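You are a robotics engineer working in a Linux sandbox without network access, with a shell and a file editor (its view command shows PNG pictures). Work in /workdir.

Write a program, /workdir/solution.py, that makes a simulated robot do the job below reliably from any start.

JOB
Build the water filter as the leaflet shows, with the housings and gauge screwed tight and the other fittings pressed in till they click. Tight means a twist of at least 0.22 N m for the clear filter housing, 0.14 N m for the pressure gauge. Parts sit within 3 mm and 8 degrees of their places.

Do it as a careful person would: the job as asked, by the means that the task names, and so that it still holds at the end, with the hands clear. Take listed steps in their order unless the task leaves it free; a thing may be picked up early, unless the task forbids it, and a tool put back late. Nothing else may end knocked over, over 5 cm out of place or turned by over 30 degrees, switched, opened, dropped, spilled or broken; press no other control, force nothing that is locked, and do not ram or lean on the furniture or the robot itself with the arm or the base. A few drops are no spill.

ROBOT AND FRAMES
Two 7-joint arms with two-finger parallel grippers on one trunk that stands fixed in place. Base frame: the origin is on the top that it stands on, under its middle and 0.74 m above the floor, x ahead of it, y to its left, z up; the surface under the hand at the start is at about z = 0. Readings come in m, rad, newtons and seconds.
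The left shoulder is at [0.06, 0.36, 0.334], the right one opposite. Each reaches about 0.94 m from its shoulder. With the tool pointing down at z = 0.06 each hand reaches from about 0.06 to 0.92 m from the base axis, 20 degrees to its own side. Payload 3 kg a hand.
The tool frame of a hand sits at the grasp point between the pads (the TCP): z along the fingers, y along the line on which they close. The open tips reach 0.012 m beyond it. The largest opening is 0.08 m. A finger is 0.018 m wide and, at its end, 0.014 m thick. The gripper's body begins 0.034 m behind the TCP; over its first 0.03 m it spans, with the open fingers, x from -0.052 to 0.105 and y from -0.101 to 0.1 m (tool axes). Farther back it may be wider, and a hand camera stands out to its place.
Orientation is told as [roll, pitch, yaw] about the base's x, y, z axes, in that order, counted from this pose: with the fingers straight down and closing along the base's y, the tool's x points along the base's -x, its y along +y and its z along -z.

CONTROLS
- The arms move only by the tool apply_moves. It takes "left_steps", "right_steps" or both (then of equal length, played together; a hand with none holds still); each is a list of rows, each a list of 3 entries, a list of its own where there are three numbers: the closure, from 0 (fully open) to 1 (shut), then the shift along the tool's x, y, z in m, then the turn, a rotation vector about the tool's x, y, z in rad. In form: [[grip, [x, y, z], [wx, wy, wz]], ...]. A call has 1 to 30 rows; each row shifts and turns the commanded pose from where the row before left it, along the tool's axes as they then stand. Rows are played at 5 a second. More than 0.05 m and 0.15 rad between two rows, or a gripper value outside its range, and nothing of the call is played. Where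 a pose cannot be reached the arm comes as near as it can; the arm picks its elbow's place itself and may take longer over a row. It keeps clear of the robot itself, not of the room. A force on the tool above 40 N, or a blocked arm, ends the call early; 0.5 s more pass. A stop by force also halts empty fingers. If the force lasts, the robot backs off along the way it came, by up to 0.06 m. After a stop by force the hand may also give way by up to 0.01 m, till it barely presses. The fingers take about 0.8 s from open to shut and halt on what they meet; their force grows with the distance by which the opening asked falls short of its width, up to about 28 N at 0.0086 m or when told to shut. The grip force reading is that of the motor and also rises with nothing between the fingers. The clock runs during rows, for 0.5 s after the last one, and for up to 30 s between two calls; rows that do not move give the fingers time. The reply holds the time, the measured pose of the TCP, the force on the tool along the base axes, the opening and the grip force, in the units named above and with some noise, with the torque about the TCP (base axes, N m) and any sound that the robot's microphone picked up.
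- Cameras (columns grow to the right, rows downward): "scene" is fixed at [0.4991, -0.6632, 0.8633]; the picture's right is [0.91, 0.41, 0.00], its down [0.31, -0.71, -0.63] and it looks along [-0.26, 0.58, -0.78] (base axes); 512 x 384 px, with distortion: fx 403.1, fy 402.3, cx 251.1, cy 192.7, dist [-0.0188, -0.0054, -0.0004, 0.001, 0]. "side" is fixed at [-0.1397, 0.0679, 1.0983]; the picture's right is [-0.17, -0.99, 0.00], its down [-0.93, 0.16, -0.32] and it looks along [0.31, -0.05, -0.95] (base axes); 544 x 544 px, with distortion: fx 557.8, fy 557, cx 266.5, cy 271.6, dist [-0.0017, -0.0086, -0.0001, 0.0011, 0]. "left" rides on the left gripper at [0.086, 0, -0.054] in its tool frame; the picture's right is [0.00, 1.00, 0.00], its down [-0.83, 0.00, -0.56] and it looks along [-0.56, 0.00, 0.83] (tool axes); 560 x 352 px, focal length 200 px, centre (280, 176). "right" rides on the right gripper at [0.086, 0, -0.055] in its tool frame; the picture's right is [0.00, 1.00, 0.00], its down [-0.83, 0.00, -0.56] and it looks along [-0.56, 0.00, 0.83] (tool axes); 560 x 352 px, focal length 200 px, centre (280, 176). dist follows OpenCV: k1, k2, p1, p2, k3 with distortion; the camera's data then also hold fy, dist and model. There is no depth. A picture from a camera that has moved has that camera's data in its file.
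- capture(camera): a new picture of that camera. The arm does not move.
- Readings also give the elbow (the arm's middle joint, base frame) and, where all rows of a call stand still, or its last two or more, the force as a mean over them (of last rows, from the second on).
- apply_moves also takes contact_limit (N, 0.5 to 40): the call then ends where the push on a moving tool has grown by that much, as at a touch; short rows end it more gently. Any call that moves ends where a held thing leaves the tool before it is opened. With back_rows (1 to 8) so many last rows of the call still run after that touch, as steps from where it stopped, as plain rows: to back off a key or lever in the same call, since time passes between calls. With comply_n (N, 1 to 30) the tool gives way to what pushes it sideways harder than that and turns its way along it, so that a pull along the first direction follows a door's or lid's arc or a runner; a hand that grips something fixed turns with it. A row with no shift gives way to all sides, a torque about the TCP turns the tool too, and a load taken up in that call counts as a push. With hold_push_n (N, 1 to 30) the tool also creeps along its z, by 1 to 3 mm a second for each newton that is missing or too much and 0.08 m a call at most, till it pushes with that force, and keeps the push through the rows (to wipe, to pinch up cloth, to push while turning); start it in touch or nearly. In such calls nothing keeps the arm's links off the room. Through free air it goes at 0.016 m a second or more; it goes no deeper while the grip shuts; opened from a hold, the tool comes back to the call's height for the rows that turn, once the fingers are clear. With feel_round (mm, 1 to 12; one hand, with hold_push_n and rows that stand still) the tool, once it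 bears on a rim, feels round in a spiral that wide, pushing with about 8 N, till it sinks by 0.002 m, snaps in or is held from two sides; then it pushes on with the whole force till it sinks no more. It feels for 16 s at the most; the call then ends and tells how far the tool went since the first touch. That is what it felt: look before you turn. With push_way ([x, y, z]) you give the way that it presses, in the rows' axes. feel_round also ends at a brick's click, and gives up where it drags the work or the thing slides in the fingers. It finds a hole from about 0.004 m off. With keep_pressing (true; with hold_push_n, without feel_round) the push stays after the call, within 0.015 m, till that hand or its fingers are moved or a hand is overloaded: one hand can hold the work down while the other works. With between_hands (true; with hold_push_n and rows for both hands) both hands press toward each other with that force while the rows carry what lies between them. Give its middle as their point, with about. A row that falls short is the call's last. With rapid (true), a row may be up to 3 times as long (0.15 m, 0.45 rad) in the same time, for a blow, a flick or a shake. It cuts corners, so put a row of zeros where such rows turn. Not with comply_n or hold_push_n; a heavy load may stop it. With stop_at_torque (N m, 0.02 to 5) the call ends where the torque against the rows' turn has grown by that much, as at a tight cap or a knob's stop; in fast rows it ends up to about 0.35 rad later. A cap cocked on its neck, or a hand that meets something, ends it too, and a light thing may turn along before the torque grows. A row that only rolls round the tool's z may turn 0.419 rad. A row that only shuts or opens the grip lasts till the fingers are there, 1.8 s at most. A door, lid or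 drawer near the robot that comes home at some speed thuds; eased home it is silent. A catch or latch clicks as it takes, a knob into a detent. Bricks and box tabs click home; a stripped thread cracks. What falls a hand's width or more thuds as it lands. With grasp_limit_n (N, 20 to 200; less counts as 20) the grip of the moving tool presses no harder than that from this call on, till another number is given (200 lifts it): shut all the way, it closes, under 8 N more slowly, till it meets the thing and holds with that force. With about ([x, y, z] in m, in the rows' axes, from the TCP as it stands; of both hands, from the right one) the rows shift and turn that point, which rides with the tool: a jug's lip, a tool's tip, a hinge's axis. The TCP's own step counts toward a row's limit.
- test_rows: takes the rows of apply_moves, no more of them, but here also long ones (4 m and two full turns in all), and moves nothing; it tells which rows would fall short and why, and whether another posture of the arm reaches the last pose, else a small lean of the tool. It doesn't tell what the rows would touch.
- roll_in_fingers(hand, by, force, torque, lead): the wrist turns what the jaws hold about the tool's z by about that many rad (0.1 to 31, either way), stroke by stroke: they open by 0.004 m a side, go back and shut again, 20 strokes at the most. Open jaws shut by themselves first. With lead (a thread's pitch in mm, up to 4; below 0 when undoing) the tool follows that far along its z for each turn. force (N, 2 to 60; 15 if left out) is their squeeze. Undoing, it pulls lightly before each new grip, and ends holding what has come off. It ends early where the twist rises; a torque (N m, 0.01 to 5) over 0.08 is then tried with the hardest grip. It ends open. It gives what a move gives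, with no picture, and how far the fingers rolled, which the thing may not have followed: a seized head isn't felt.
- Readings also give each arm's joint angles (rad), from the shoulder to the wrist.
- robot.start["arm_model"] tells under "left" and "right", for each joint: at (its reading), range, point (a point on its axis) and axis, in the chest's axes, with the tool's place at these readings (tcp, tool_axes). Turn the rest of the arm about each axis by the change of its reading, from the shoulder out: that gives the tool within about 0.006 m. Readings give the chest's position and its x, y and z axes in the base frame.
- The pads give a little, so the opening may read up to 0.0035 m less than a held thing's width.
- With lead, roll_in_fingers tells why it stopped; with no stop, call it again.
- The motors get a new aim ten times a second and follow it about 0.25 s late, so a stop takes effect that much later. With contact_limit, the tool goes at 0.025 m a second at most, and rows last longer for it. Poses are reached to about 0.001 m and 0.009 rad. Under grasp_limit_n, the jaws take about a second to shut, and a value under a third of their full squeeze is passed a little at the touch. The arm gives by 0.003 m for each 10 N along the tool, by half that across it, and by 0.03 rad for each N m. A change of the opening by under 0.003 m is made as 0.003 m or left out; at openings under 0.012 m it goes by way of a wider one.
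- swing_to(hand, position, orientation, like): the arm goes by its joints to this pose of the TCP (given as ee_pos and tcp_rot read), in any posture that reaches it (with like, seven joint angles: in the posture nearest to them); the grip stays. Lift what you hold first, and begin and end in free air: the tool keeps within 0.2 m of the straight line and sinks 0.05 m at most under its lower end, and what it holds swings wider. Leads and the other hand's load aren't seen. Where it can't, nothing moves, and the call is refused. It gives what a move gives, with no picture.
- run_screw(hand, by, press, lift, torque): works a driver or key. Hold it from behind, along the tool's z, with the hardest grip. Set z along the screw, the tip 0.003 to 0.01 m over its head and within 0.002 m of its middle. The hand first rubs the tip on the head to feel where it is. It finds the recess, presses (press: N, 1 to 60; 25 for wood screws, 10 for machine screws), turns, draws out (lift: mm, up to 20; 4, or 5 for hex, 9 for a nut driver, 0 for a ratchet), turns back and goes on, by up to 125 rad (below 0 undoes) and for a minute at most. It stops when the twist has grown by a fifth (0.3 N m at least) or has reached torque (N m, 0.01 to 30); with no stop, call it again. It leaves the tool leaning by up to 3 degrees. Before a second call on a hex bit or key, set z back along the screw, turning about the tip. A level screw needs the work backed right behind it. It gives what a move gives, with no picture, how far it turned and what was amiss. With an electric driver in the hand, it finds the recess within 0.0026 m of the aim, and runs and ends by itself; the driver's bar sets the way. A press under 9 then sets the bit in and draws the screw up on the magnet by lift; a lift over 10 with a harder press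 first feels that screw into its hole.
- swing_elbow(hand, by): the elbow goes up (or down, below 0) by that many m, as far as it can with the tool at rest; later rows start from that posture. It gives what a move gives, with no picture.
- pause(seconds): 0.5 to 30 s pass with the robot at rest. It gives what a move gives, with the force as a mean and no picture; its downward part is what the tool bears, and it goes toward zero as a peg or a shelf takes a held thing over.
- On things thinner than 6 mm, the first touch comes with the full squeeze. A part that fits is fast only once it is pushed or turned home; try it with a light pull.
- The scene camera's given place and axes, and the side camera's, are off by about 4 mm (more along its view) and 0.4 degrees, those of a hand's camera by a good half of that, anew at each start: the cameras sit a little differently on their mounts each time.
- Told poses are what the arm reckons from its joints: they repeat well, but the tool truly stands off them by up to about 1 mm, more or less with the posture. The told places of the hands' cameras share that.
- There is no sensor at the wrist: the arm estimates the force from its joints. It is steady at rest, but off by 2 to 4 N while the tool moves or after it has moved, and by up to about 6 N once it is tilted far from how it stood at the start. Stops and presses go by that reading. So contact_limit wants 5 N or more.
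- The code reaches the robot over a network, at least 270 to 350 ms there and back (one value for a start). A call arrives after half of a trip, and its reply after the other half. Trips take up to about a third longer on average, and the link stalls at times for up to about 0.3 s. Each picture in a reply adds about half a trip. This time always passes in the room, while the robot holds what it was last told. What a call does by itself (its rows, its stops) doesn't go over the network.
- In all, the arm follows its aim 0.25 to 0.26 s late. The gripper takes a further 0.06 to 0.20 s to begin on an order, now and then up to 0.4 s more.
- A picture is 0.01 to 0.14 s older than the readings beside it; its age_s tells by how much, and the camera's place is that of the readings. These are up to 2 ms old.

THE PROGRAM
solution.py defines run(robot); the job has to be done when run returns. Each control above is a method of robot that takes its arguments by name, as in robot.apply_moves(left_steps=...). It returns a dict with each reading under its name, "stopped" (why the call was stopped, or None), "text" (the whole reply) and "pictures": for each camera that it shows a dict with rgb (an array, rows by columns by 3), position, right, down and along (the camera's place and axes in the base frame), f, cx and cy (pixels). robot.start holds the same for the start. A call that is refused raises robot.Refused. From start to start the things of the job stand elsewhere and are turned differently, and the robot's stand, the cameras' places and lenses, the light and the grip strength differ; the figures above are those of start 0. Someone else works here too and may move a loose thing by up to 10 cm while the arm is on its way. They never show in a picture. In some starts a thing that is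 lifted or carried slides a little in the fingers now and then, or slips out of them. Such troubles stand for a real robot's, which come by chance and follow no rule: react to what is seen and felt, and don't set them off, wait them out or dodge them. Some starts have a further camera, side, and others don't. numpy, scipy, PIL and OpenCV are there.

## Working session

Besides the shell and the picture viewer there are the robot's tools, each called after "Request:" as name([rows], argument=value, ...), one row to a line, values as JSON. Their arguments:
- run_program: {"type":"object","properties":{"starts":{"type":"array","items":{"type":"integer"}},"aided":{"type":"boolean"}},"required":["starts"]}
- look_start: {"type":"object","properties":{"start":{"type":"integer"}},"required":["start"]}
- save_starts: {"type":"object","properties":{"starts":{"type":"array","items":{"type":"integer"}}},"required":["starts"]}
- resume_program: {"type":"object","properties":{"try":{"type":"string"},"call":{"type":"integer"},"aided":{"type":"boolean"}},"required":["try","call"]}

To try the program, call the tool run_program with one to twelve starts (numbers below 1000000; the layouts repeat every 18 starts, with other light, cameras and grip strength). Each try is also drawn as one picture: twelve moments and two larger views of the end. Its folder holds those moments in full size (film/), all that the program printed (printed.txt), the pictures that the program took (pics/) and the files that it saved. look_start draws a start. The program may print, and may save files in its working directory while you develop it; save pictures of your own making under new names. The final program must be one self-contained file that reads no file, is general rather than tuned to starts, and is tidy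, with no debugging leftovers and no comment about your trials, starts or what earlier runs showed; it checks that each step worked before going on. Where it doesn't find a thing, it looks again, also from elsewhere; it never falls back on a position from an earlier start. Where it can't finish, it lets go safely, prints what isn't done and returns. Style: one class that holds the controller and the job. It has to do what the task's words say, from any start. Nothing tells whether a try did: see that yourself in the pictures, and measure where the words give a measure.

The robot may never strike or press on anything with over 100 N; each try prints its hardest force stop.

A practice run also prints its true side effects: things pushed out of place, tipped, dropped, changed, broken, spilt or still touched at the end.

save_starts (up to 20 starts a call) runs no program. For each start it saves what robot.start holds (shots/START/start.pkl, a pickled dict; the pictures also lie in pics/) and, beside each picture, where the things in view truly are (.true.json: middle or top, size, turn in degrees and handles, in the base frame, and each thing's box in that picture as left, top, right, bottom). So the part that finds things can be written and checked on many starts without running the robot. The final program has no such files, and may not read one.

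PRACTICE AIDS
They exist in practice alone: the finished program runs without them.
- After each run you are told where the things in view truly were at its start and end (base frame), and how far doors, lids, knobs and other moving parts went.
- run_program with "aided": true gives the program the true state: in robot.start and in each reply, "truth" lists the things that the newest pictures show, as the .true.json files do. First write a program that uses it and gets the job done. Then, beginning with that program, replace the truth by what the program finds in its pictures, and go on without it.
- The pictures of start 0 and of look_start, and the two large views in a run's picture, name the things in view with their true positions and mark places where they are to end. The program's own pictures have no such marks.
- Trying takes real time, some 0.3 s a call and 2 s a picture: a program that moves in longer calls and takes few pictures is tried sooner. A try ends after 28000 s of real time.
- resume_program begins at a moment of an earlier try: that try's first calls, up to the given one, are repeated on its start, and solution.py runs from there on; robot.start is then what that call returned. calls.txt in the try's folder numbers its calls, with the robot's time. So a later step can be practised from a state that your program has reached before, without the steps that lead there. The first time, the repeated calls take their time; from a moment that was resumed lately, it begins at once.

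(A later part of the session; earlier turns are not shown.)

View /tmp/p.png

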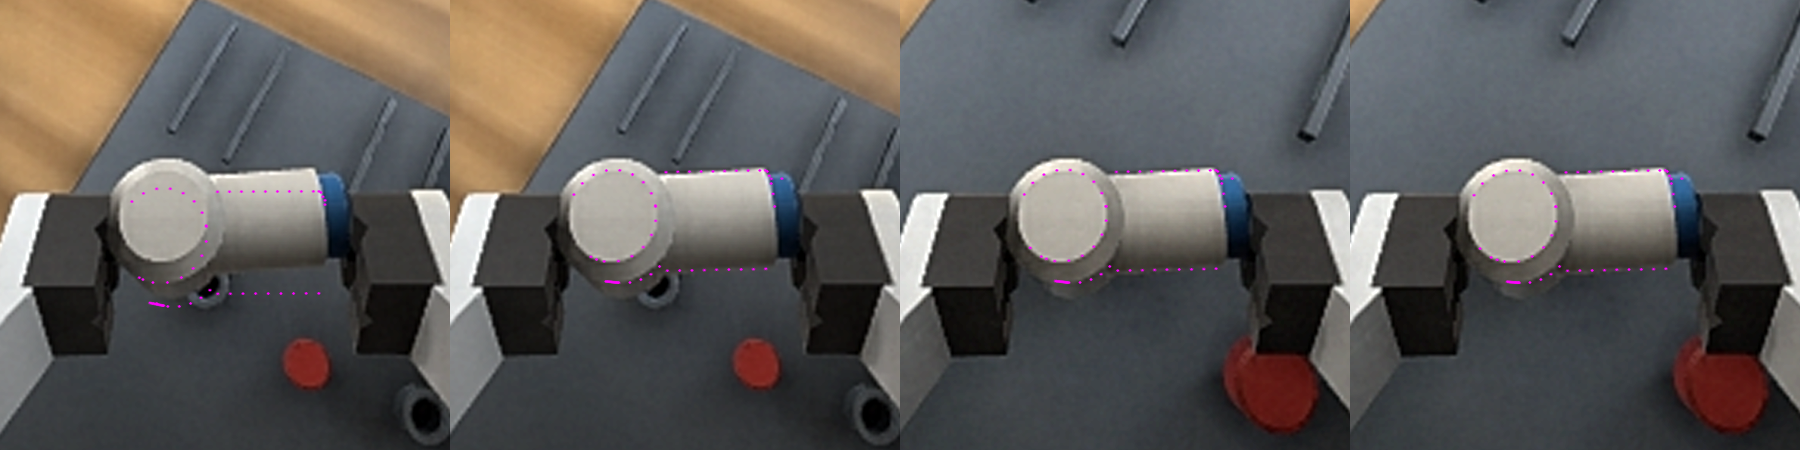

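```bash
cd /workdir; wc -l src/*
```

```text
   262 src/10_geometry.py
    94 src/20_models.py
    93 src/30_vision.py
    76 src/32_colour.py
   338 src/34_search.py
    45 src/36_track.py
   113 src/40_arm.py
   354 src/42_plan.py
   127 src/44_ways.py
   680 src/60_builder.py
    73 src/90_dev.py
  2255 total
```

```bash
cd /workdir; sed -n 1,420p src/60_builder.py
```

```text
# ---------------------------------------------------------------- the job

# Heights on the base, in mm, at which a part enters its place, at which the hand leaves it, and at which it ends.
HEIGHTS = {"ring": (55, 55, 34), **{colour: (56, 37, 37) for colour in COLLARS}, "housing": (129, 45.4, 38),
           "elbow": (47.7, 35.7, 35.7), "gauge": (45.5, 40, 36.3), "stopper": (45.5, 35, 35),
           "knob": (52.5, 40.5, 40.5), "spout": (53.5, 35.5, 35.5)}
LEAFLET_ORDER = ([("ring", place) for place in COLLARS.values()] + list(COLLARS.items())
                 + [("housing", place) for place in COLLARS.values()] + list(PORTS.items()))
PUSH_FITS = ("elbow", "stopper", "knob", "spout")
TIGHT_TWIST = {"housing": 0.22, "gauge": 0.14}
PROOF_TURN = {"housing": 0.04, "gauge": 0.055}
THREAD_RUN = 3 * 2 * math.pi
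GREY_BOARD_PARTS = ("housing", "ring", "stopper", "elbow")
SEARCH_ORDER = ("blue board", "grey board", "leaflet", *["housing"] * 3, *["ring"] * 3, "green", "black", "cream",
                "stopper", "knob", "gauge", "elbow", "spout")
# Eye, heading and dip of the left camera for the first look round; the right one mirrors them.
SURVEY = (((0.30, 0.02, 0.31), -20, 80), ((0.30, 0.12, 0.29), -90, 70), ((0.33, 0.20, 0.33), 0, 85),
          ((0.29, 0.34, 0.33), 0, 80), ((0.42, 0.47, 0.33), 0, 85), ((0.40, 0.52, 0.33), -80, 75))
TABLE = ((0.12, -0.6), (0.66, 0.62))
TABLE_SPOTS = [np.array([x, y, 0.03]) for x in (0.22, 0.46) for y in (-0.5, -0.25, 0, 0.25, 0.5)]
ARM_STIFFNESS = 3000
PECKS = [0.75 * MM * math.sqrt(k + 1) * level(2.4 * k) for k in range(1, 21)]


def closure_for(opening):
    return round(float(np.clip(1 - opening / 0.08, 0, 1)), 3)


class FilterBuilder:
    """Builds the water filter. Whatever goes amiss raises a RuntimeError, and the step is planned anew."""

    def __init__(self, robot):
        self.robot, self.state, self.clicks = robot, robot.start, 0
        self.dice = np.random.default_rng(0)
        chest = frame(self.state["chest position"], np.transpose(self.state["chest axes"]))
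        self.arms = [Record(name=name, side=side, chain=make_chain(self.state["arm_model"][name], chest), failures=[],
                            mount=Record(error=np.eye(4), doubt=8), closure=0.0, stance=None, part=None, grip=None)
                     for name, side in (("left", 1), ("right", -1))]
        for arm, other in (self.arms, self.arms[::-1]):
            arm.aim, arm.other, arm.idle_twin = self.tool(arm), other, arm_thing(other.chain, PARKED)
        self.things, self.missing = [make_thing("robot", np.eye(4))], []
        self.base, self.walls = None, make_thing("walls", frame((0.63, 0.63, 0)))
        self.steps = [Record(kind=kind, place=place, part=None, run=0.0, stops=0, done=False)
                      for kind, place in LEAFLET_ORDER]

    # ........................................................... readings

    def read(self, arm, name):
        return np.array(self.state[f"{arm.name}_{name}"], float)

    def tool(self, arm):
        return frame(self.read(arm, "ee_pos"), Rotation.from_euler("xyz", self.read(arm, "tcp_rot")).as_matrix() @ DOWN)

    def bearing(self, arm):
        return self.read(arm, "contact_force")[2]

    def note(self, arm, reply, may_stop=False):
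        """Takes in the reply to a move and keeps the commanded pose in step. Tells whether the move was stopped."""
        before, self.state = self.tool(arm), reply
        heard = [line for line in reply["text"].splitlines() if line.startswith("heard")]
        self.clicks += any("snap" in line or "click" in line for line in heard)
        tool, short = self.tool(arm), "out of reach" in reply["text"]
        if reply["stopped"] or short:
            arm.aim = tool
        elif pose_gap(before, tool)[0] > 0.02 and length(self.read(arm, "contact_force")) < 6:
            arm.aim = halfway(arm.aim, tool)
        if arm.part and self.read(arm, "opening") < 0.3 * arm.grip.width:
            part, arm.part = arm.part, None
            part.pose = frame(tool[:3, 3] * (1, 1, 0))
            self.missing.append(part)
            raise RuntimeError(f"the {part.kind} slipped out of the fingers")
        if short or reply["stopped"] and not may_stop:
            raise self.failure(arm, "the arm did not get through")
        return bool(reply["stopped"])

    def failure(self, arm, why):
        """The error to raise where a stance has not worked; later plans avoid that stance."""
        arm.failures += [arm.stance.tool] if arm.stance else []
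        return RuntimeError(why)

    # ............................................................. motion

    def play(self, arm, poses, **options):
        """Moves through poses and openings of the fingers, one a row. Tells whether one of the options stopped it."""
        for first in range(0, len(poses), 30):
            rows = []
            for pose in poses[first:first + 30]:
                if np.isscalar(pose):
                    arm.closure, pose = closure_for(pose), arm.aim
                change = inverse(arm.aim) @ pose
                shift, spin = change[:3, 3].round(4), turn_vector(change).round(3)
                arm.aim = arm.aim @ frame(shift, turn(spin))
                rows.append([arm.closure, shift.tolist(), spin.tolist()])
            reply = self.robot.apply_moves(**{f"{arm.name}_steps": rows}, **options)
            if self.note(arm, reply, may_stop=bool(set(options) - {"rapid"})):
                return True
        return False

    def glide(self, arm, goal, step=0.045, **options):
        return self.play(arm, between(arm.aim, goal, step), **options)

    def lower(self, arm, goal, height, left=np.inf):
        """Comes straight down to the goal from a height, unless it is stopped twice with as much left. Gives that."""
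        top = shifted(goal, height * Z)
        clear = shifted(arm.aim, max(0, top[2, 3] - arm.aim[2, 3]) * Z)
        poses = between(arm.aim, clear) + between(clear, top) + between(top, goal, 0.003 if height < 0.04 else 0.004)
        while self.play(arm, poses, contact_limit=8) and arm.aim[2, 3] - goal[2, 3] < left - 0.001:
            left, poses = arm.aim[2, 3] - goal[2, 3], between(arm.aim, goal, 0.003)
            if left < 0.001:
                break
        return self.tool(arm)[2, 3] - goal[2, 3]

    def relax(self, arm):
        """Takes the push off whatever the hand bears on."""
        if self.bearing(arm) > 7:
            self.glide(arm, shifted(arm.aim, (self.bearing(arm) - 2) / ARM_STIFFNESS * Z))

    def set_fingers(self, arm, opening):
        if closure_for(opening) != arm.closure or self.read(arm, "opening") < opening - 0.003:
            self.play(arm, [opening])
        return float(self.read(arm, "opening"))

    def swing(self, arm, rung):
        """Goes by the joints to a pose and posture, or by rows along the same way."""
        start = self.read(arm, "joint angles")
        if length(start - rung.posture) > 0.2:
            try:
                reply = self.robot.swing_to(hand=arm.name, position=rung.tool[:3, 3].tolist(),
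                                            orientation=roll_pitch_yaw(rung.tool[:3, :3] @ DOWN),
                                            like=rung.posture.tolist())
                arm.aim = rung.tool
                return self.note(arm, reply)
            except self.robot.Refused:
                pass
        tools = [arm.aim, *joint_frames(arm.chain, joint_line(start, rung.posture, 0.08))[1:-1, 7], rung.tool]
        return self.play(arm, [pose for a, b in zip(tools, tools[1:]) for pose in between(a, b)])

    def travel(self, stance, alone=True):
        """Takes a hand over everything to somewhere straight above a stance, with the other arm out of the way."""
        arm = stance.arm
        if alone:
            self.park(arm.other)
        if arm.closure == 1 and not arm.part:
            self.set_fingers(arm, self.read(arm, "opening") + 0.012)
        arm.stance, points = stance, [HAND_POINTS, finger_points(self.read(arm, "opening"))]
        if arm.part:
            points.append(local(arm.grip.pose, probes(arm.part.kind).hull))
        start = Record(tool=arm.aim, posture=self.read(arm, "joint angles"))
        idle = arm_thing(arm.other.chain, self.read(arm.other, "joint angles"))
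        way = plan_way(self.scene(), arm.chain, start, stance, np.vstack(points), idle)
        if way.cost == np.inf:
            raise self.failure(arm, "there is no free way for the arm")
        if way.rungs[0].tool[2, 3] > arm.aim[2, 3]:
            self.glide(arm, way.rungs[0].tool)
        for rung in way.rungs[1:]:
            self.swing(arm, rung)

    def park(self, arm):
        if length(self.read(arm, "joint angles") - PARKED) > 0.25:
            tool = joint_frames(arm.chain, PARKED)[0, 7]
            self.travel(Record(arm=arm, tool=tool, posture=PARKED), alone=False)
            self.sink_to(arm, tool)

    def sink_to(self, arm, tool):
        """Comes down through free air to a pose, if that lies much lower. Tells whether it did."""
        higher = arm.aim[2, 3] > tool[2, 3] + 0.01
        if higher:
            self.glide(arm, tool)
        return higher

    # ............................................................. seeing

    def others(self, thing):
        return [other for other in self.things if other is not thing]

    def scene(self, without=None, arms=None, thorough=False):
        things = self.others(without) + [self.walls]
        return Record(arms=arms or [arm for arm in self.arms if not arm.part], things=things, thorough=thorough,
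                      maps=relief(things + [make_thing("berth", np.eye(4))]))

    def snapshot(self, arm):
        picture = self.robot.capture(camera=arm.name)["pictures"][arm.name]
        return picture, arm.mount, self.tool(arm), float(self.read(arm, "opening"))

    def look(self, arm):
        return read_view(*self.snapshot(arm))

    def survey(self, again):
        """Looks over the whole table with both cameras, finds how they sit on the hands, and finds the things."""
        shots = []
        for arm in self.arms:
            self.glide(arm, frame((*arm.aim[:2, 3], 0.37), DOWN))
            self.glide(arm, frame((0.38, 0.05 + 0.35 * arm.side, 0.34), DOWN))
        for arm, (eye, heading, dip) in itertools.product(self.arms, SURVEY):
            eye = np.multiply(eye, (1, arm.side, 1)) + bool(again) * self.dice.uniform(0, 0.02, 3)
            self.glide(arm, lookout(eye, heading * arm.side, dip))
            shots.append(self.snapshot(arm))
        views, mounts = [read_view(*shot) for shot in shots], [arm.mount for arm in self.arms]
        self.things, self.missing = self.things[:1], []
        base = search("base", views, (0.1, -0.3), (0.6, 0.3), self.things, self.dice)
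        if not base or base.score < 0.45:
            raise RuntimeError("the base is not to be seen")
        refine([(view, base) for view in views], (6, 5, 4, 3, 2, 2, 1.5, 1), mounts)
        refine([pad_sighting(view) for view in views], (3, 2, 1.5, 1, 1, 0.7), mounts)
        for mount in mounts:
            mount.doubt = 3
        views = [read_view(*shot) for shot in shots]
        self.things.append(settle("base", base.pose[None], views, self.things, self.dice))
        left = 0.4 + table_edge(views[3:6], np.array([0.55, 0.4, 0]), Y, 0.35)
        self.walls.pose = frame((0.45 + table_edge(views[3:6], np.array([0.45, left - 0.17, 0]), X, 0.15), left, 0))
        for kind in SEARCH_ORDER:
            self.find_first(kind, views, again)
        self.base = self.things[1]
        self.base.home = self.base.pose

    def find_first(self, kind, views, again):
        """Finds a thing in the survey's views: a part round its own board first, then anywhere."""
        tray = "grey board" if kind in GREY_BOARD_PARTS else "blue board"
        boards = [thing.pose for thing in self.things if thing.kind == tray and kind not in FURNITURE]
        areas = [(board[:2, 3] - 0.2, board[:2, 3] + 0.2) for board in boards] + [TABLE]
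        hints, best = likely_poses(kind, self.things, self.dice), Record(score=0)
        for tries, area in zip((6, 12), areas):
            found = best.score < 0.8 and search(kind, views, *area, self.things, self.dice, hints, tries)
            best = found if found and found.score > best.score else best
        if best.score > 0.75 - 0.1 * again * (kind in FURNITURE):
            self.things.append(best)
            best.pose = best.pose if kind in FURNITURE else at_rest(kind, best.pose)
        elif kind in FURNITURE:
            raise RuntimeError(f"the {kind} is not to be seen")
        else:
            self.missing.append(best if best.score else make_thing(kind, boards[0]))

    def lose(self, thing):
        """The error to raise where a thing is not where it was; it is looked for before anything else is done."""
        self.things = self.others(thing)
        self.missing.append(thing)
        if self.step_of(thing):
            self.step_of(thing).part = None
        return RuntimeError(f"the {thing.kind} is not where it was")

    def look_round(self, place, count):
        """Views of a place on the table from several sides."""
        stances, views = lookouts(self.scene(), place), []
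        for _ in range(count * bool(stances)):
            arm = stances[0].arm
            now = self.read(arm, "joint angles")
            best = min(stances, key=lambda stance: stance.cost + 0.5 * length(stance.posture - now))
            self.travel(best)
            self.set_fingers(arm, 0.08)
            self.sink_to(arm, best.tool)
            views.append(self.look(arm))
            for stance in stances:
                stance.cost += 6 * math.exp(-(length(stance.eye - best.eye) / 0.13) ** 2)
        return views

    def find_holder(self, thing, views, hints):
        """The base or a board at its old pose or near one of the hints, judged with whatever sits on it."""
        was, found = thing.pose, []
        screens = [other for other in self.things if not self.step_of(other)]
        for pose in (settle(thing.kind, np.array(hints), views, screens, self.dice).pose, was):
            self.move_to(thing, pose)
            found.append(refit(thing.kind, pose, views, leeway((0.005, 0.005, 0), 0.03 * Z), self.things, WIDE_SPREADS))
        best = max(found, key=lambda seen: seen.fit)
        return Record(pose=best.pose, score=best.fit / 0.6)

    def find_again(self, thing):
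        """Looks for a thing round where it was, then farther and farther away."""
        was, views = np.append(middle_of(thing)[:2], 0.03), []
        for place in [was] + sorted(TABLE_SPOTS, key=lambda spot: length(spot - was)):
            views += self.look_round(place, 3 if place is was else 2)
            moves = self.dice.normal(0, (0.07, 0.07, 0.3), (300, 3)) * self.dice.random((300, 1))
            hints = [thing.pose] + [shifted(turned(thing.pose, turn(spin * Z), was), (x, y, 0)) for x, y, spin in moves]
            if thing.kind in FURNITURE:
                found = self.find_holder(thing, views, hints)
            else:
                found = search(thing.kind, views, place - 0.2, place + 0.2, self.things, self.dice, hints)
            if found and found.score > 0.72:
                self.missing = [other for other in self.missing if other is not thing]
                self.things.append(thing)
                self.move_to(thing, found.pose if thing.kind in FURNITURE else at_rest(thing.kind, found.pose))
                self.check_neighbours(views[-3:], thing, middle_of(thing))
                return
        raise LookupError(f"the {thing.kind} is nowhere to be seen")

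    def check_neighbours(self, views, target, place):
        """Makes sure that the loose parts round a place still are where they were, as far as they can be seen."""
        gone = []
        for thing in self.others(target):
            if thing.kind in HOLDS and not self.step_of(thing) and length((middle_of(thing) - place)[:2]) < 0.2:
                screens = self.others(thing) + [arm.part for arm in self.arms if arm.part]
                hull = carry(thing.pose, probes(thing.kind).hull)
                clear = [view for view in views if in_sight(view, hull, screens).mean() > 0.7]
                if clear and refit(thing.kind, thing.pose, clear, leeway(0.002, 0.03), screens, (2, 1)).score < 0.4:
                    gone.append(self.lose(thing))
        if gone:
            raise gone[0]

    # ........................................................ bookkeeping

    def step_of(self, part):
        return next((step for step in self.steps if step.part is part), None)

    def loose_parts(self, *kinds):
        return [thing for thing in self.things if thing.kind in kinds and not self.step_of(thing)]

    def seat(self, step, stage):
        """The pose of a step's part as it enters (0), as the hand leaves it (1) or at its end (2), or in between."""
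        height = np.interp(stage, (0, 1, 2), HEIGHTS[step.kind])
        return self.base.pose @ frame(np.array([*step.place, height]) * MM, turn((step.kind == "elbow") * math.pi * Z))

    def seated_pose(self, step):
        return self.seat(step, 1 + step.run / THREAD_RUN if step.kind in TIGHT_TWIST else 2)

    def move_to(self, thing, pose):
        """Notes a thing's new pose; the parts that sit on the base go with it."""
        thing.pose = pose
        for step in self.steps:
            if step.part:
                step.part.pose = self.seated_pose(step)

    def track(self, thing, view):
        """Fits the base or a board to a close view. Gives the motion by which its pose was put right."""
        screens = self.others(thing) + [arm.part for arm in self.arms if arm.part]
        flat = frame(thing.pose[:3, 3] * (1, 1, 0), thing.pose[:3, :3])
        seen = refit(thing.kind, flat, [view], leeway((0.003, 0.003, 0.0005), 0.02 * Z), screens, WIDE_SPREADS)
        if seen.shown < 150:
            return np.eye(4)
        if seen.fit < 0.4:
            raise self.lose(thing)
        change = seen.pose @ inverse(thing.pose)
        self.move_to(thing, seen.pose)
        return change

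    # ........................................................... handling

    def approach(self, part, stance):
        """Brings the open fingers down round a part, as the camera shows it on the way. Gives the tool's goal."""
        arm, offset = stance.arm, inverse(part.pose) @ stance.tool
        self.travel(stance)
        self.set_fingers(arm, stance.opening)
        views = [self.look(arm)]
        self.check_neighbours(views, part, middle_of(part))
        top = carry(part.pose, probes(part.kind).hull)[:, 2].max()
        hover = top + 0.012 - carry(stance.tool, FINGER_POINTS)[:, 2].min()
        for closer in (True, False):
            if self.step_of(part):
                self.track(self.base, views[-1])
            seen = refit(part.kind, part.pose, views, leeway((0.003, 0.003, 0.0003), 0.03), self.others(part))
            if seen.score < 0.5:
                raise self.lose(part)
            part.pose = part.pose if self.step_of(part) else at_rest(part.kind, seen.pose)
            tool = part.pose @ offset
            if np.any(np.greater(pose_gap(tool, stance.tool), (0.007, 0.15))):
                raise RuntimeError(f"the {part.kind} has moved a little")
            if not (closer and self.sink_to(arm, shifted(tool, hover * Z))):
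                break
            views.append(self.look(arm))
        if self.lower(arm, tool, arm.aim[2, 3] - tool[2, 3] - 0.003) > 0.003:
            self.glide(arm, shifted(tool, hover * Z))
            self.lose(part)
            raise self.failure(arm, f"the fingers met something beside the {part.kind}")
        self.relax(arm)
        return tool

    def close_on(self, part, stance):
        width = self.set_fingers(stance.arm, 0)
        if not max(stance.grip.width - 0.005, 0.0015) < width < stance.grip.width + 0.003:
            self.set_fingers(stance.arm, stance.opening)
            self.lose(part)
            raise self.failure(stance.arm, f"the fingers did not get the {part.kind}")

    def take(self, part, stance):
        arm = stance.arm
        tool = self.approach(part, stance)
        self.close_on(part, stance)
        miss = local(tool, self.read(arm, "ee_pos")) * (1, 0, 1)
        arm.part, arm.grip = part, Record(**{**vars(stance.grip), "pose": stance.grip.pose @ frame(miss)})
        self.things = self.others(part)
        self.glide(arm, shifted(arm.aim, 0.024 * Z), 0.008)

    def line_up(self, stance):
        """Holds the part just over where it goes, as the camera shows both. Gives the part's pose there."""
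        arm, part, goal = stance.arm, stance.arm.part, stance.part
        holders = [thing for thing in self.things if thing.kind in ("base", *SOCKETS) and (stance.depth or stance.final)]
        holder = min(holders, key=lambda thing: room_round([thing], goal[None, :3, 3], 0.1)[0], default=None)
        self.travel(stance)
        for closer in (True, False):
            view = self.look(arm)
            part.pose = refit_held(part.kind, view.tool @ inverse(arm.grip.pose), view, self.dice).pose
            arm.grip.pose = inverse(part.pose) @ view.tool
            if holder:
                goal = self.track(holder, view) @ goal
            if closer:
                self.check_neighbours([view], part, goal[:3, 3])
            tool = goal @ arm.grip.pose
            if np.any(np.greater(pose_gap(tool, stance.tool), (0.008, 0.1))):
                raise RuntimeError(f"the {part.kind} needs another stance")
            if not (closer and self.sink_to(arm, shifted(tool, (stance.depth + 0.014) * Z))):
                break
        return goal

    def feel_for_hole(self, arm, tool, force):
        """Lets a short part slide round on the rim till it sinks in. Gives the tool's goal below that place."""
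        self.relax(arm)
        self.play(arm, [arm.aim] * 5, hold_push_n=force, feel_round=4, push_way=(-arm.aim[2, :3]).tolist())
        arm.aim = shifted(self.tool(arm), -max(0, self.bearing(arm) - 3) / ARM_STIFFNESS * Z)
        return frame((*arm.aim[:2, 3], tool[2, 3]), tool[:3, :3])

    def peck_for_hole(self, arm, tool, slack):
        """Tries places round about with a long part, lifting it in between. Gives the tool's goal where it sinks in.

        First a look tells whether the part is in already and has only slid down in the fingers.
        """
        view, kind = self.look(arm), arm.part.kind
        held, left = view.tool @ inverse(arm.grip.pose), view.tool[2, 3] - tool[2, 3]
        stuck, sunk = (refit(kind, shifted(held, -drop * Z), [view], leeway(0.001, 0.02), self.things)
                       for drop in (0, left - slack + 0.003))
        if left < 0.035 and sunk.score > stuck.score + 0.08:
```

```bash
cd /workdir; sed -n 420,700p src/60_builder.py; cat src/90_dev.py
```

```text
        if left < 0.035 and sunk.score > stuck.score + 0.08:
            return shifted(tool, (held[2, 3] - sunk.pose[2, 3]) * Z)
        for aside in PECKS:
            left = self.lower(arm, shifted(tool, aside), left + 0.003, left)
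            if left < slack:
                return shifted(tool, aside)
        return tool

    def insert(self, arm, tool, depth, click):
        """Lowers the held part into its place and tells whether that worked; if not, it is drawn out again.

        A part that is to click is pressed home. Where no click is heard, a light pull shows whether it is fast.
        """
        def left():
            return self.tool(arm)[2, 3] - tool[2, 3]

        clicks, slack = self.clicks, 0.0065 if click else min(0.004, 0.55 * depth)
        if self.lower(arm, tool, depth + 0.007) > slack and depth:
            if arm.grip.pose[2, 3] > 0.055:
                tool = self.peck_for_hole(arm, tool, slack)
            if left() > slack:
                tool = self.feel_for_hole(arm, tool, 26 if click else 9)
        if click and self.clicks == clicks and left() < slack:
            self.relax(arm)
            self.glide(arm, shifted(tool, -0.013 * Z), 0.001, contact_limit=27)
        self.relax(arm)
        if self.clicks > clicks if click else left() < slack or not depth:
            return True
        fast = click and left() < 0.002 and self.glide(arm, shifted(arm.aim, 0.007 * Z), 0.001, contact_limit=9)
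        if not fast:
            self.glide(arm, shifted(tool, max(depth + 0.01, left() + 0.005) * Z), 0.006)
        return fast

    def put(self, stance, step):
        """Sets the held part down at a stance; if that is its seat, makes sure how it sits there."""
        arm, part = stance.arm, stance.arm.part
        goal, click = self.line_up(stance), stance.final and part.kind in PUSH_FITS
        if not self.insert(arm, goal @ arm.grip.pose, stance.depth, click):
            raise self.failure(arm, f"the {part.kind} did not go in")
        part.pose = self.seated_pose(step) if stance.final else goal
        if click:
            step.part, step.done = part, True
        self.let_go(arm, stance.opening)
        if stance.final and not click:
            self.check_seat(arm, part, step)

    def let_go(self, arm, opening):
        self.things.append(arm.part)
        arm.part, back = None, arm.aim @ frame(-arm.grip.back * Z)
        self.play(arm, [opening, *between(arm.aim, back, 0.014), *between(back, shifted(back, 0.04 * Z), 0.014)])

    def check_seat(self, arm, part, step):
        """Looks how a part sits in its place."""
        view = self.look(arm)
        self.track(self.base, view)
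        seat, others = self.seated_pose(step), self.others(part)
        if part.kind == "ring":
            seen = refit_ring(seat, view, others)
        else:
            seen = refit(part.kind, seat, [view], leeway(0.001, 0.02), others)
        part.pose = seen.pose
        if seen.fit < 0.45:
            raise self.lose(part)

    def come_to_poke(self, stance):
        self.travel(stance)
        self.set_fingers(stance.arm, 0)
        self.sink_to(stance.arm, shifted(stance.tool, 0.03 * Z))

    def push_ring_down(self, ring, step):
        """Presses the high side of a ring off the top of its collar with the fingertips."""
        outward = -level(azimuth_of(ring.pose[:3, 2] * ring.pose[2, 2]))
        stance = plan_poke(self.scene(ring), self.seat(step, 2)[:3, 3] + 0.025 * (outward + Z), outward)
        if stance.cost == np.inf:
            raise RuntimeError("there is no room to press the ring down")
        arm = stance.arm
        self.come_to_poke(stance)
        tool = self.track(self.base, self.look(arm)) @ stance.tool
        self.glide(arm, shifted(tool, 0.003 * Z))
        self.glide(arm, shifted(tool, -0.012 * Z), 0.002, contact_limit=12)
        self.glide(arm, shifted(tool, 0.05 * Z), 0.02)
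        self.check_seat(arm, ring, step)

    def nudge(self, thing, rate, limit):
        """Pushes a thing a little with the fingertips, to where it is rated best, if that is under the limit."""
        was, pushes = thing.pose, list(plan_pushes(self.scene(), thing))
        loose, hull = [other for other in self.others(thing) if not self.step_of(other)], probes(thing.kind).hull
        for push in pushes:
            self.move_to(thing, push.result)
            maps, end = self.scene().maps, shifted(push.tool, 0.036 * unit(push.shift))
            push.cost = rate() + 0.2 * (push.cost + hand_costs(maps, maps, end[None], SHUT)[0][0])
            before, after = (room_round(loose, carry(pose, hull) + 0.004 * Z).min() for pose in (was, push.result))
            if after < min(before, 0.002) - 0.0005:
                push.cost = np.inf
        self.move_to(thing, was)
        push = min(pushes, key=lambda push: push.cost, default=Record(cost=np.inf))
        if push.cost < limit:
            arm, error = push.arm, RuntimeError(f"there is no room to push the {thing.kind}")
            self.come_to_poke(push)
            if self.lower(arm, push.tool, 0.03) < 0.002:
                self.glide(arm, shifted(arm.aim, push.shift), 0.004, contact_limit=33)
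                self.move_to(thing, push.result)
                error = self.lose(thing)
            back = shifted(arm.aim, -0.012 * unit(push.shift))
            self.play(arm, between(arm.aim, back) + between(back, shifted(back, 0.05 * Z), 0.02))
            arm.failures.append(push.tool)
            raise error

    def turned_since(self, arm, posture):
        """The angle by which the hand has turned clockwise since the arm had a posture."""
        tools = joint_frames(arm.chain, joint_line(posture, self.read(arm, "joint angles"), 0.3))[:, 7]
        return -np.sum(wrap(np.diff(np.arctan2(tools[:, 1, 1], tools[:, 0, 1]))))

    def turn_on(self, step, stroke):
        """Turns a gripped part by one stroke. If it stops on the way, lets go and gives the twist that it stood."""
        arm, axis, start = stroke.arm, step.part.pose[:3, 3], self.read(stroke.arm, "joint angles")
        lead = (HEIGHTS[step.kind][1] - HEIGHTS[step.kind][2]) * MM / THREAD_RUN
        pose, stopped = shifted(self.tool(arm), -0.001 * Z), False
        try:
            free = min(stroke.sweep, THREAD_RUN - 0.5 - step.run)
            if free > 0.1:
                poses = helix(pose, axis, -free, lead * free, stroke.pace)
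                stopped, pose = self.play(arm, poses, stop_at_torque=0.8, rapid=stroke.rapid), arm.aim
            rest = stroke.sweep - self.turned_since(arm, start)
            if rest > 0.1:
                stopped = self.play(arm, helix(pose, axis, -rest, lead * rest, 0.06), stop_at_torque=0.5)
        finally:
            step.run += self.turned_since(arm, start)
            self.move_to(step.part, step.part.pose)
        if not stopped:
            return 0
        self.play(arm, [turned(arm.aim, turn(-PROOF_TURN[step.kind] * Z), axis)] * 3)
        twist = self.read(arm, "moment")[2]
        self.set_fingers(arm, stroke.opening)
        return twist - self.read(arm, "moment")[2]

    def screw(self, step):
        """Turns a housing or the gauge down its thread, stroke by stroke, till the twist shows that it is tight."""
        part = step.part
        for thorough in (False, True):
            stroke = plan_stroke(self.scene(part, thorough=thorough), part.kind, self.seat(step, 2))
            if stroke.cost < 30:
                break
        if stroke.cost == np.inf:
            raise RuntimeError(f"there is no room to turn the {part.kind}")
        arm, stroke.tool = stroke.arm, part.pose @ inverse(self.seat(step, 2)) @ stroke.tool
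        stroke.rapid, stroke.pace = (True, 0.3) if stroke.tool[2, 2] < -0.99 else (False, 0.135)
        self.approach(part, stroke)
        start = self.read(arm, "joint angles")
        for _ in range(3 + int((max(THREAD_RUN - step.run, 0) + 3) / stroke.sweep)):
            self.close_on(part, stroke)
            if self.turn_on(step, stroke) > TIGHT_TWIST[part.kind] + 0.15:
                step.stops += 1
                step.done = step.run > 0.95 * THREAD_RUN or step.stops == 3
                break
            sink = arm.aim[2, 3] - (part.pose @ stroke.grip.pose)[2, 3]
            lifted = shifted(arm.aim, 0.003 * Z)
            back = helix(lifted, part.pose[:3, 3], self.turned_since(arm, start), sink, stroke.pace)
            self.play(arm, [stroke.opening, lifted, *back, *[shifted(back[-1], -0.003 * Z)] * 2, 0], rapid=stroke.rapid)
        if not step.done:
            self.lose(part)
            raise self.failure(arm, f"the {part.kind} does not get tight at the end of its thread")

    # ............................................................ the job

    def plan(self, part, goal, depth, detour, thorough):
        for arm in self.arms:
            if arm.part is part:
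                held = {(arm.name, -1): Record(arm=arm, grip=arm.grip, number=-1, cost=0)}
                return plan_move(self.scene(None, [arm], thorough), part, goal, depth, detour + 3, held)
        return plan_move(self.scene(part, None, thorough), part, goal, depth, detour)

    def make_room(self, step):
        """Slides the base a little, well within its place, if the hand has too little room at a step's seat."""
        def rate(thorough=True):
            far = np.any(np.greater(pose_gap(self.base.pose, self.base.home), (0.04, 22 * DEG)))
            scene = self.scene(None, self.arms, thorough)
            return np.inf if far else hardship(scene, make_thing(step.kind, self.seat(step, 1)))

        seat = self.seat(step, 1)[:3, 3]
        if room_round(self.loose_parts(*HOLDS), seat[None] + 0.015 * Z)[0] > 0.02 and rate(False) > 6 and rate() > 6:
            self.nudge(self.base, rate, rate() - 2)

    def choose_move(self, step, detour):
        """The easiest next move of a fitting part toward a step's seat, or failing that to somewhere else."""
        seat, depth = self.seat(step, 1), (HEIGHTS[step.kind][0] - HEIGHTS[step.kind][1]) * MM
        held = [arm.part for arm in self.arms if arm.part]
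        for goal, thorough, enough in ((seat, False, 12), (seat, True, np.inf), (None, True, np.inf)):
            best = min((self.plan(part, goal if part.kind == step.kind else None, depth, detour, thorough)
                        for part in held or self.loose_parts(step.kind)), key=lambda move: move.cost)
            if best.cost < enough:
                break
        if not held and (best.cost == np.inf or best.take.cost > 25):
            self.nudge(best.part, lambda: hardship(self.scene(best.part), best.part), best.cost)
        if best.cost == np.inf:
            raise LookupError(f"there is no way to get the {step.kind} to its place")
        return best

    def advance(self, step, attempt):
        """Does the next thing that a step needs."""
        if not self.base:
            self.survey(attempt)
        while self.missing:
            self.find_again(self.missing[0])
        middle = carry(self.seat(step, 2), SHAPES[step.kind].middle)
        part = min(self.loose_parts(step.kind), key=lambda part: length(middle_of(part) - middle), default=None)
        off = middle_of(part) - middle if part else np.ones(3)
        thread = (HEIGHTS[step.kind][1] - HEIGHTS[step.kind][2]) * MM * (step.kind in TIGHT_TWIST)
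        if step.part:
            self.screw(step)
        elif length(off - np.clip(off[2], 0, thread) * Z) < 0.003 and step.kind not in PUSH_FITS:
            if thread and abs(off[2] - thread * (1 - step.run / THREAD_RUN)) > 0.0025:
                step.run = THREAD_RUN * np.clip(0.85 - off[2] / thread, 0, 0.85)
            step.part, step.done, part.pose = part, not thread, self.seated_pose(step)
        elif length(off[:2]) < 0.007 and step.kind == "ring":
            self.push_ring_down(part, step)
        else:
            self.make_room(step)
            step.run, move = 0.0, self.choose_move(step, 2 + 2 * attempt)
            if not move.take.arm.part:
                self.take(move.part, move.take)
            self.put(move.put, step)

    def complete(self, step):
        hitch = None
        for attempt in range(18):
            try:
                self.advance(step, attempt)
            except (RuntimeError, self.robot.Refused) as error:
                hitch = error
            if step.done:
                return
        raise LookupError(hitch or f"the {step.kind} does not get to its place")

    def stand_clear(self, arm):
        """Sets down whatever a hand still holds and takes the arm away."""
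        for attempt in range(4):
            try:
                if arm.part:
                    move = self.plan(arm.part, None, 0, 0, True)
                    if move.cost < np.inf and attempt < 2:
                        self.put(move.put, None)
                    else:
                        self.lower(arm, shifted(arm.aim, -arm.aim[2, 3] * Z), arm.aim[2, 3])
                        self.let_go(arm, arm.grip.width + 0.016)
                return self.park(arm)
            except (RuntimeError, self.robot.Refused) as error:
                print(f"The {arm.name} arm is not clear yet: {error}.")

    def run(self):
        try:
            for step in self.steps:
                self.complete(step)
        except LookupError as reason:
            print(f"Not done: {', '.join(step.kind for step in self.steps if not step.done)} ({reason}).")
        for arm in self.arms:
            self.stand_clear(arm)


def run(robot):
    FilterBuilder(robot).run()


# ---- development hooks
import pickle as _pk, time as _tm, traceback as _tb, os as _os
np.set_printoptions(suppress=True, linewidth=220, precision=1)
_D = Record(log=None, truth=[], calls=0, replies=None, time=0, depth=0, b=None, t0=_tm.time())
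_KNOWN = ('head pan', 'time', 'left_', 'right_', 'chest', 'left joints allow', 'right joints allow', 'stops so far')
def _log(*a):
    _D.log.write(f"{_D.calls:4d} {_D.time:6.1f} " + " ".join(map(str, a)) + "\n"); _D.log.flush()
def _mm(v): return "[" + " ".join(f"{x*1000:.1f}" for x in v) + "]"
def _true(kind, pose):
    name = {'grey board': 'grey parts', 'blue board': 'blue parts'}.get(kind, kind)
    mid = carry(pose, SHAPES[kind].middle)
    c = [t for t in _D.truth if name in t['name']]
    if not c: return _mm(mid) + ' tilt%.1f' % (angle_between(pose[:3, 2], Z) / DEG)
    t = min(c, key=lambda t: length(t['centre'] - mid))
    return f"{_mm(mid)} err{_mm(mid - t['centre'])} tilt {angle_between(pose[:3,2],Z)/DEG:.1f}/{t['tilt']}" + (f" yaw {azimuth_of(pose[:3,0])/DEG:.1f}/{t['yaw']}" if kind not in ROUND else '')
class _Rec:
    def __init__(s, robot):
        s._r = robot; s.start = robot.start; s.Refused = robot.Refused
        s._save('start', {}, robot.start)
    def _save(s, name, k, r):
        if _D.replies:
            if isinstance(r, dict): r = {**r, 'pictures': {c: {**p, 'rgb': cv2.imencode('.png', p['rgb'])[1]} for c, p in (r.get('pictures') or {}).items()}}
            _pk.dump((name, k, r), _D.replies); _D.replies.flush()
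    def __getattr__(s, name):
        def call(**k):
            _D.calls += 1
            try: r = getattr(s._r, name)(**k)
            except s.Refused as e:
                s._save(name, k, str(e)); _log('REFUSED', name, str(e)[:150], k if name == 'swing_to' else ''); raise
            s._save(name, k, r)
            if name == 'capture': _D.truth = r.get('truth') or []; _log('  . capture', k['camera']); return r
            _D.time = r['time']; h = k.get('hand') or ('left' if 'left_steps' in k else 'right')
            arm = _D.b.arms[h == 'right']; T = frame(r[h + '_ee_pos'], Rotation.from_euler('xyz', r[h + '_tcp_rot']).as_matrix() @ DOWN)
            extra = [l[:150] for l in r['text'].split('\n') if not l.startswith(_KNOWN)]
            _log('  .', h[0], 'swing' if name == 'swing_to' else len(k[h + '_steps']), {a: b for a, b in k.items() if not isinstance(b, (list, str))} or '', _mm(T[:3, 3]), 'e' + _mm(T[:3, 3] - arm.aim[:3, 3]), _mm(turn_vector(T[:3, :3] @ arm.aim[:3, :3].T)),
                 'F', r[h + '_contact_force'], 'Mz', r[h + '_moment'][2], 'op %.1f' % (r[h + '_opening'] * 1000), 'dq%.2f' % length(np.subtract(r[h + '_joint angles'], k['like'])) if 'like' in k else '', *(['!'] + extra if extra else []))
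            return r
        return call
def _wrap(owner, name, before=None, after=None):
    f = owner[name] if isinstance(owner, dict) else getattr(owner, name)
    def g(*a, **k):
        if before: before(*a, **k)
        try: r = f(*a, **k)
        except Exception as e:
            if not getattr(e, 'told', 0): e.told = 1; _log('HITCH', type(e).__name__, e, '' if type(e) in (RuntimeError, LookupError) else _tb.format_exc())
            raise
        if after: after(r, *a, **k)
        return r
    owner.__setitem__(name, g) if isinstance(owner, dict) else setattr(owner, name, g)
def _st(s): return f"{s.arm.name} {_mm(s.tool[:3,3])} tilt{angle_between(s.tool[:3,2],-Z)/DEG:.0f} op{s.opening*1000:.0f} c{s.cost:.1f}" if hasattr(s, 'tool') else 'held'
import sys as _sys
_G = globals()
_wrap(_G, 'refit', after=lambda t, kind, pose, *a, **k: _log('    fit', _sys._getframe(2).f_code.co_name, kind, 's%.2f f%.2f' % (t.score, t.fit), 'd' + _mm(middle_of(t) - carry(pose, t.shape.middle)), _true(kind, t.pose)))
_wrap(_G, 'refit_held', before=lambda kind, pose, *a: _log('    prior', kind, _true(kind, pose)))
_wrap(_G, 'search', after=lambda t, kind, *a, **k: _log('  search', kind, t and 's%.2f f%.2f ' % (t.score, t.fit) + _true(kind, t.pose)))
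_wrap(_G, 'plan_way', after=lambda w, *a: _log('  way c%.1f' % w.cost, [round(r.tool[2, 3] * 1000) for r in getattr(w, 'rungs', [])]))
_wrap(_G, 'plan_stroke', after=lambda s, sc, kind, p: _log('STROKE', kind, s.cost < 1e9 and _st(s) + ' sweep%.0f' % (s.sweep / DEG)))
_wrap(FilterBuilder, 'choose_move', after=lambda m, *a: _log('MOVE', m.part.kind, _st(m.take), '->', _st(m.put), 'final' * m.put.final, 'w%.0f z%.0f gc%.1f' % (m.put.grip.width * 1000, m.put.grip.pose[2,3] * 1000, m.put.grip.cost), 'cpu%.0f real%.0f' % (_tm.process_time(), _tm.time() - _D.t0)))
_wrap(FilterBuilder, 'advance', after=lambda r, b, step, n: step.done and _log('DONE', step.kind, 'run%.2f' % (step.run / 2 / math.pi) if step.run else ''))
def _peek(b, arm, *names):
    b.robot.capture(camera=arm.name); _log('    TRUE', [(t['name'].split()[-1], _mm(t['centre']), t['yaw'], t['tilt']) for t in _D.truth if any(n in t['name'] for n in names) and length((t['centre'] - b.tool(arm)[:3, 3])[:2]) < (0.2 if 'base' in t['name'] else .07)])
_wrap(FilterBuilder, 'come_to_poke', before=lambda b, s: _log('MOVE poke', _st(s), *([_mm(s.shift), _mm(s.result[:3, 3])] if hasattr(s, 'shift') else [])))
_wrap(FilterBuilder, 'survey'); _wrap(FilterBuilder, 'park')
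_wrap(FilterBuilder, 'turn_on', after=lambda r, b, step, s: r and _log('TWIST %.2f run%.2f' % (r, step.run / 2 / math.pi)))
def run(robot, record=True):
    _D.log = open('log.txt' if record else '/tmp/replay.txt', 'w'); _D.replies = record and open('replies.pkl', 'wb')
    _D.b = FilterBuilder(_Rec(robot))
    if 'DEV_SETUP' in _G: DEV_SETUP(_D.b)
    try: _D.b.run()
    except SystemExit: pass
    finally: _log('END', sum(s.done for s in _D.b.steps), 'cpu%.0f real%.0f' % (_tm.process_time(), _tm.time() - _D.t0))
```

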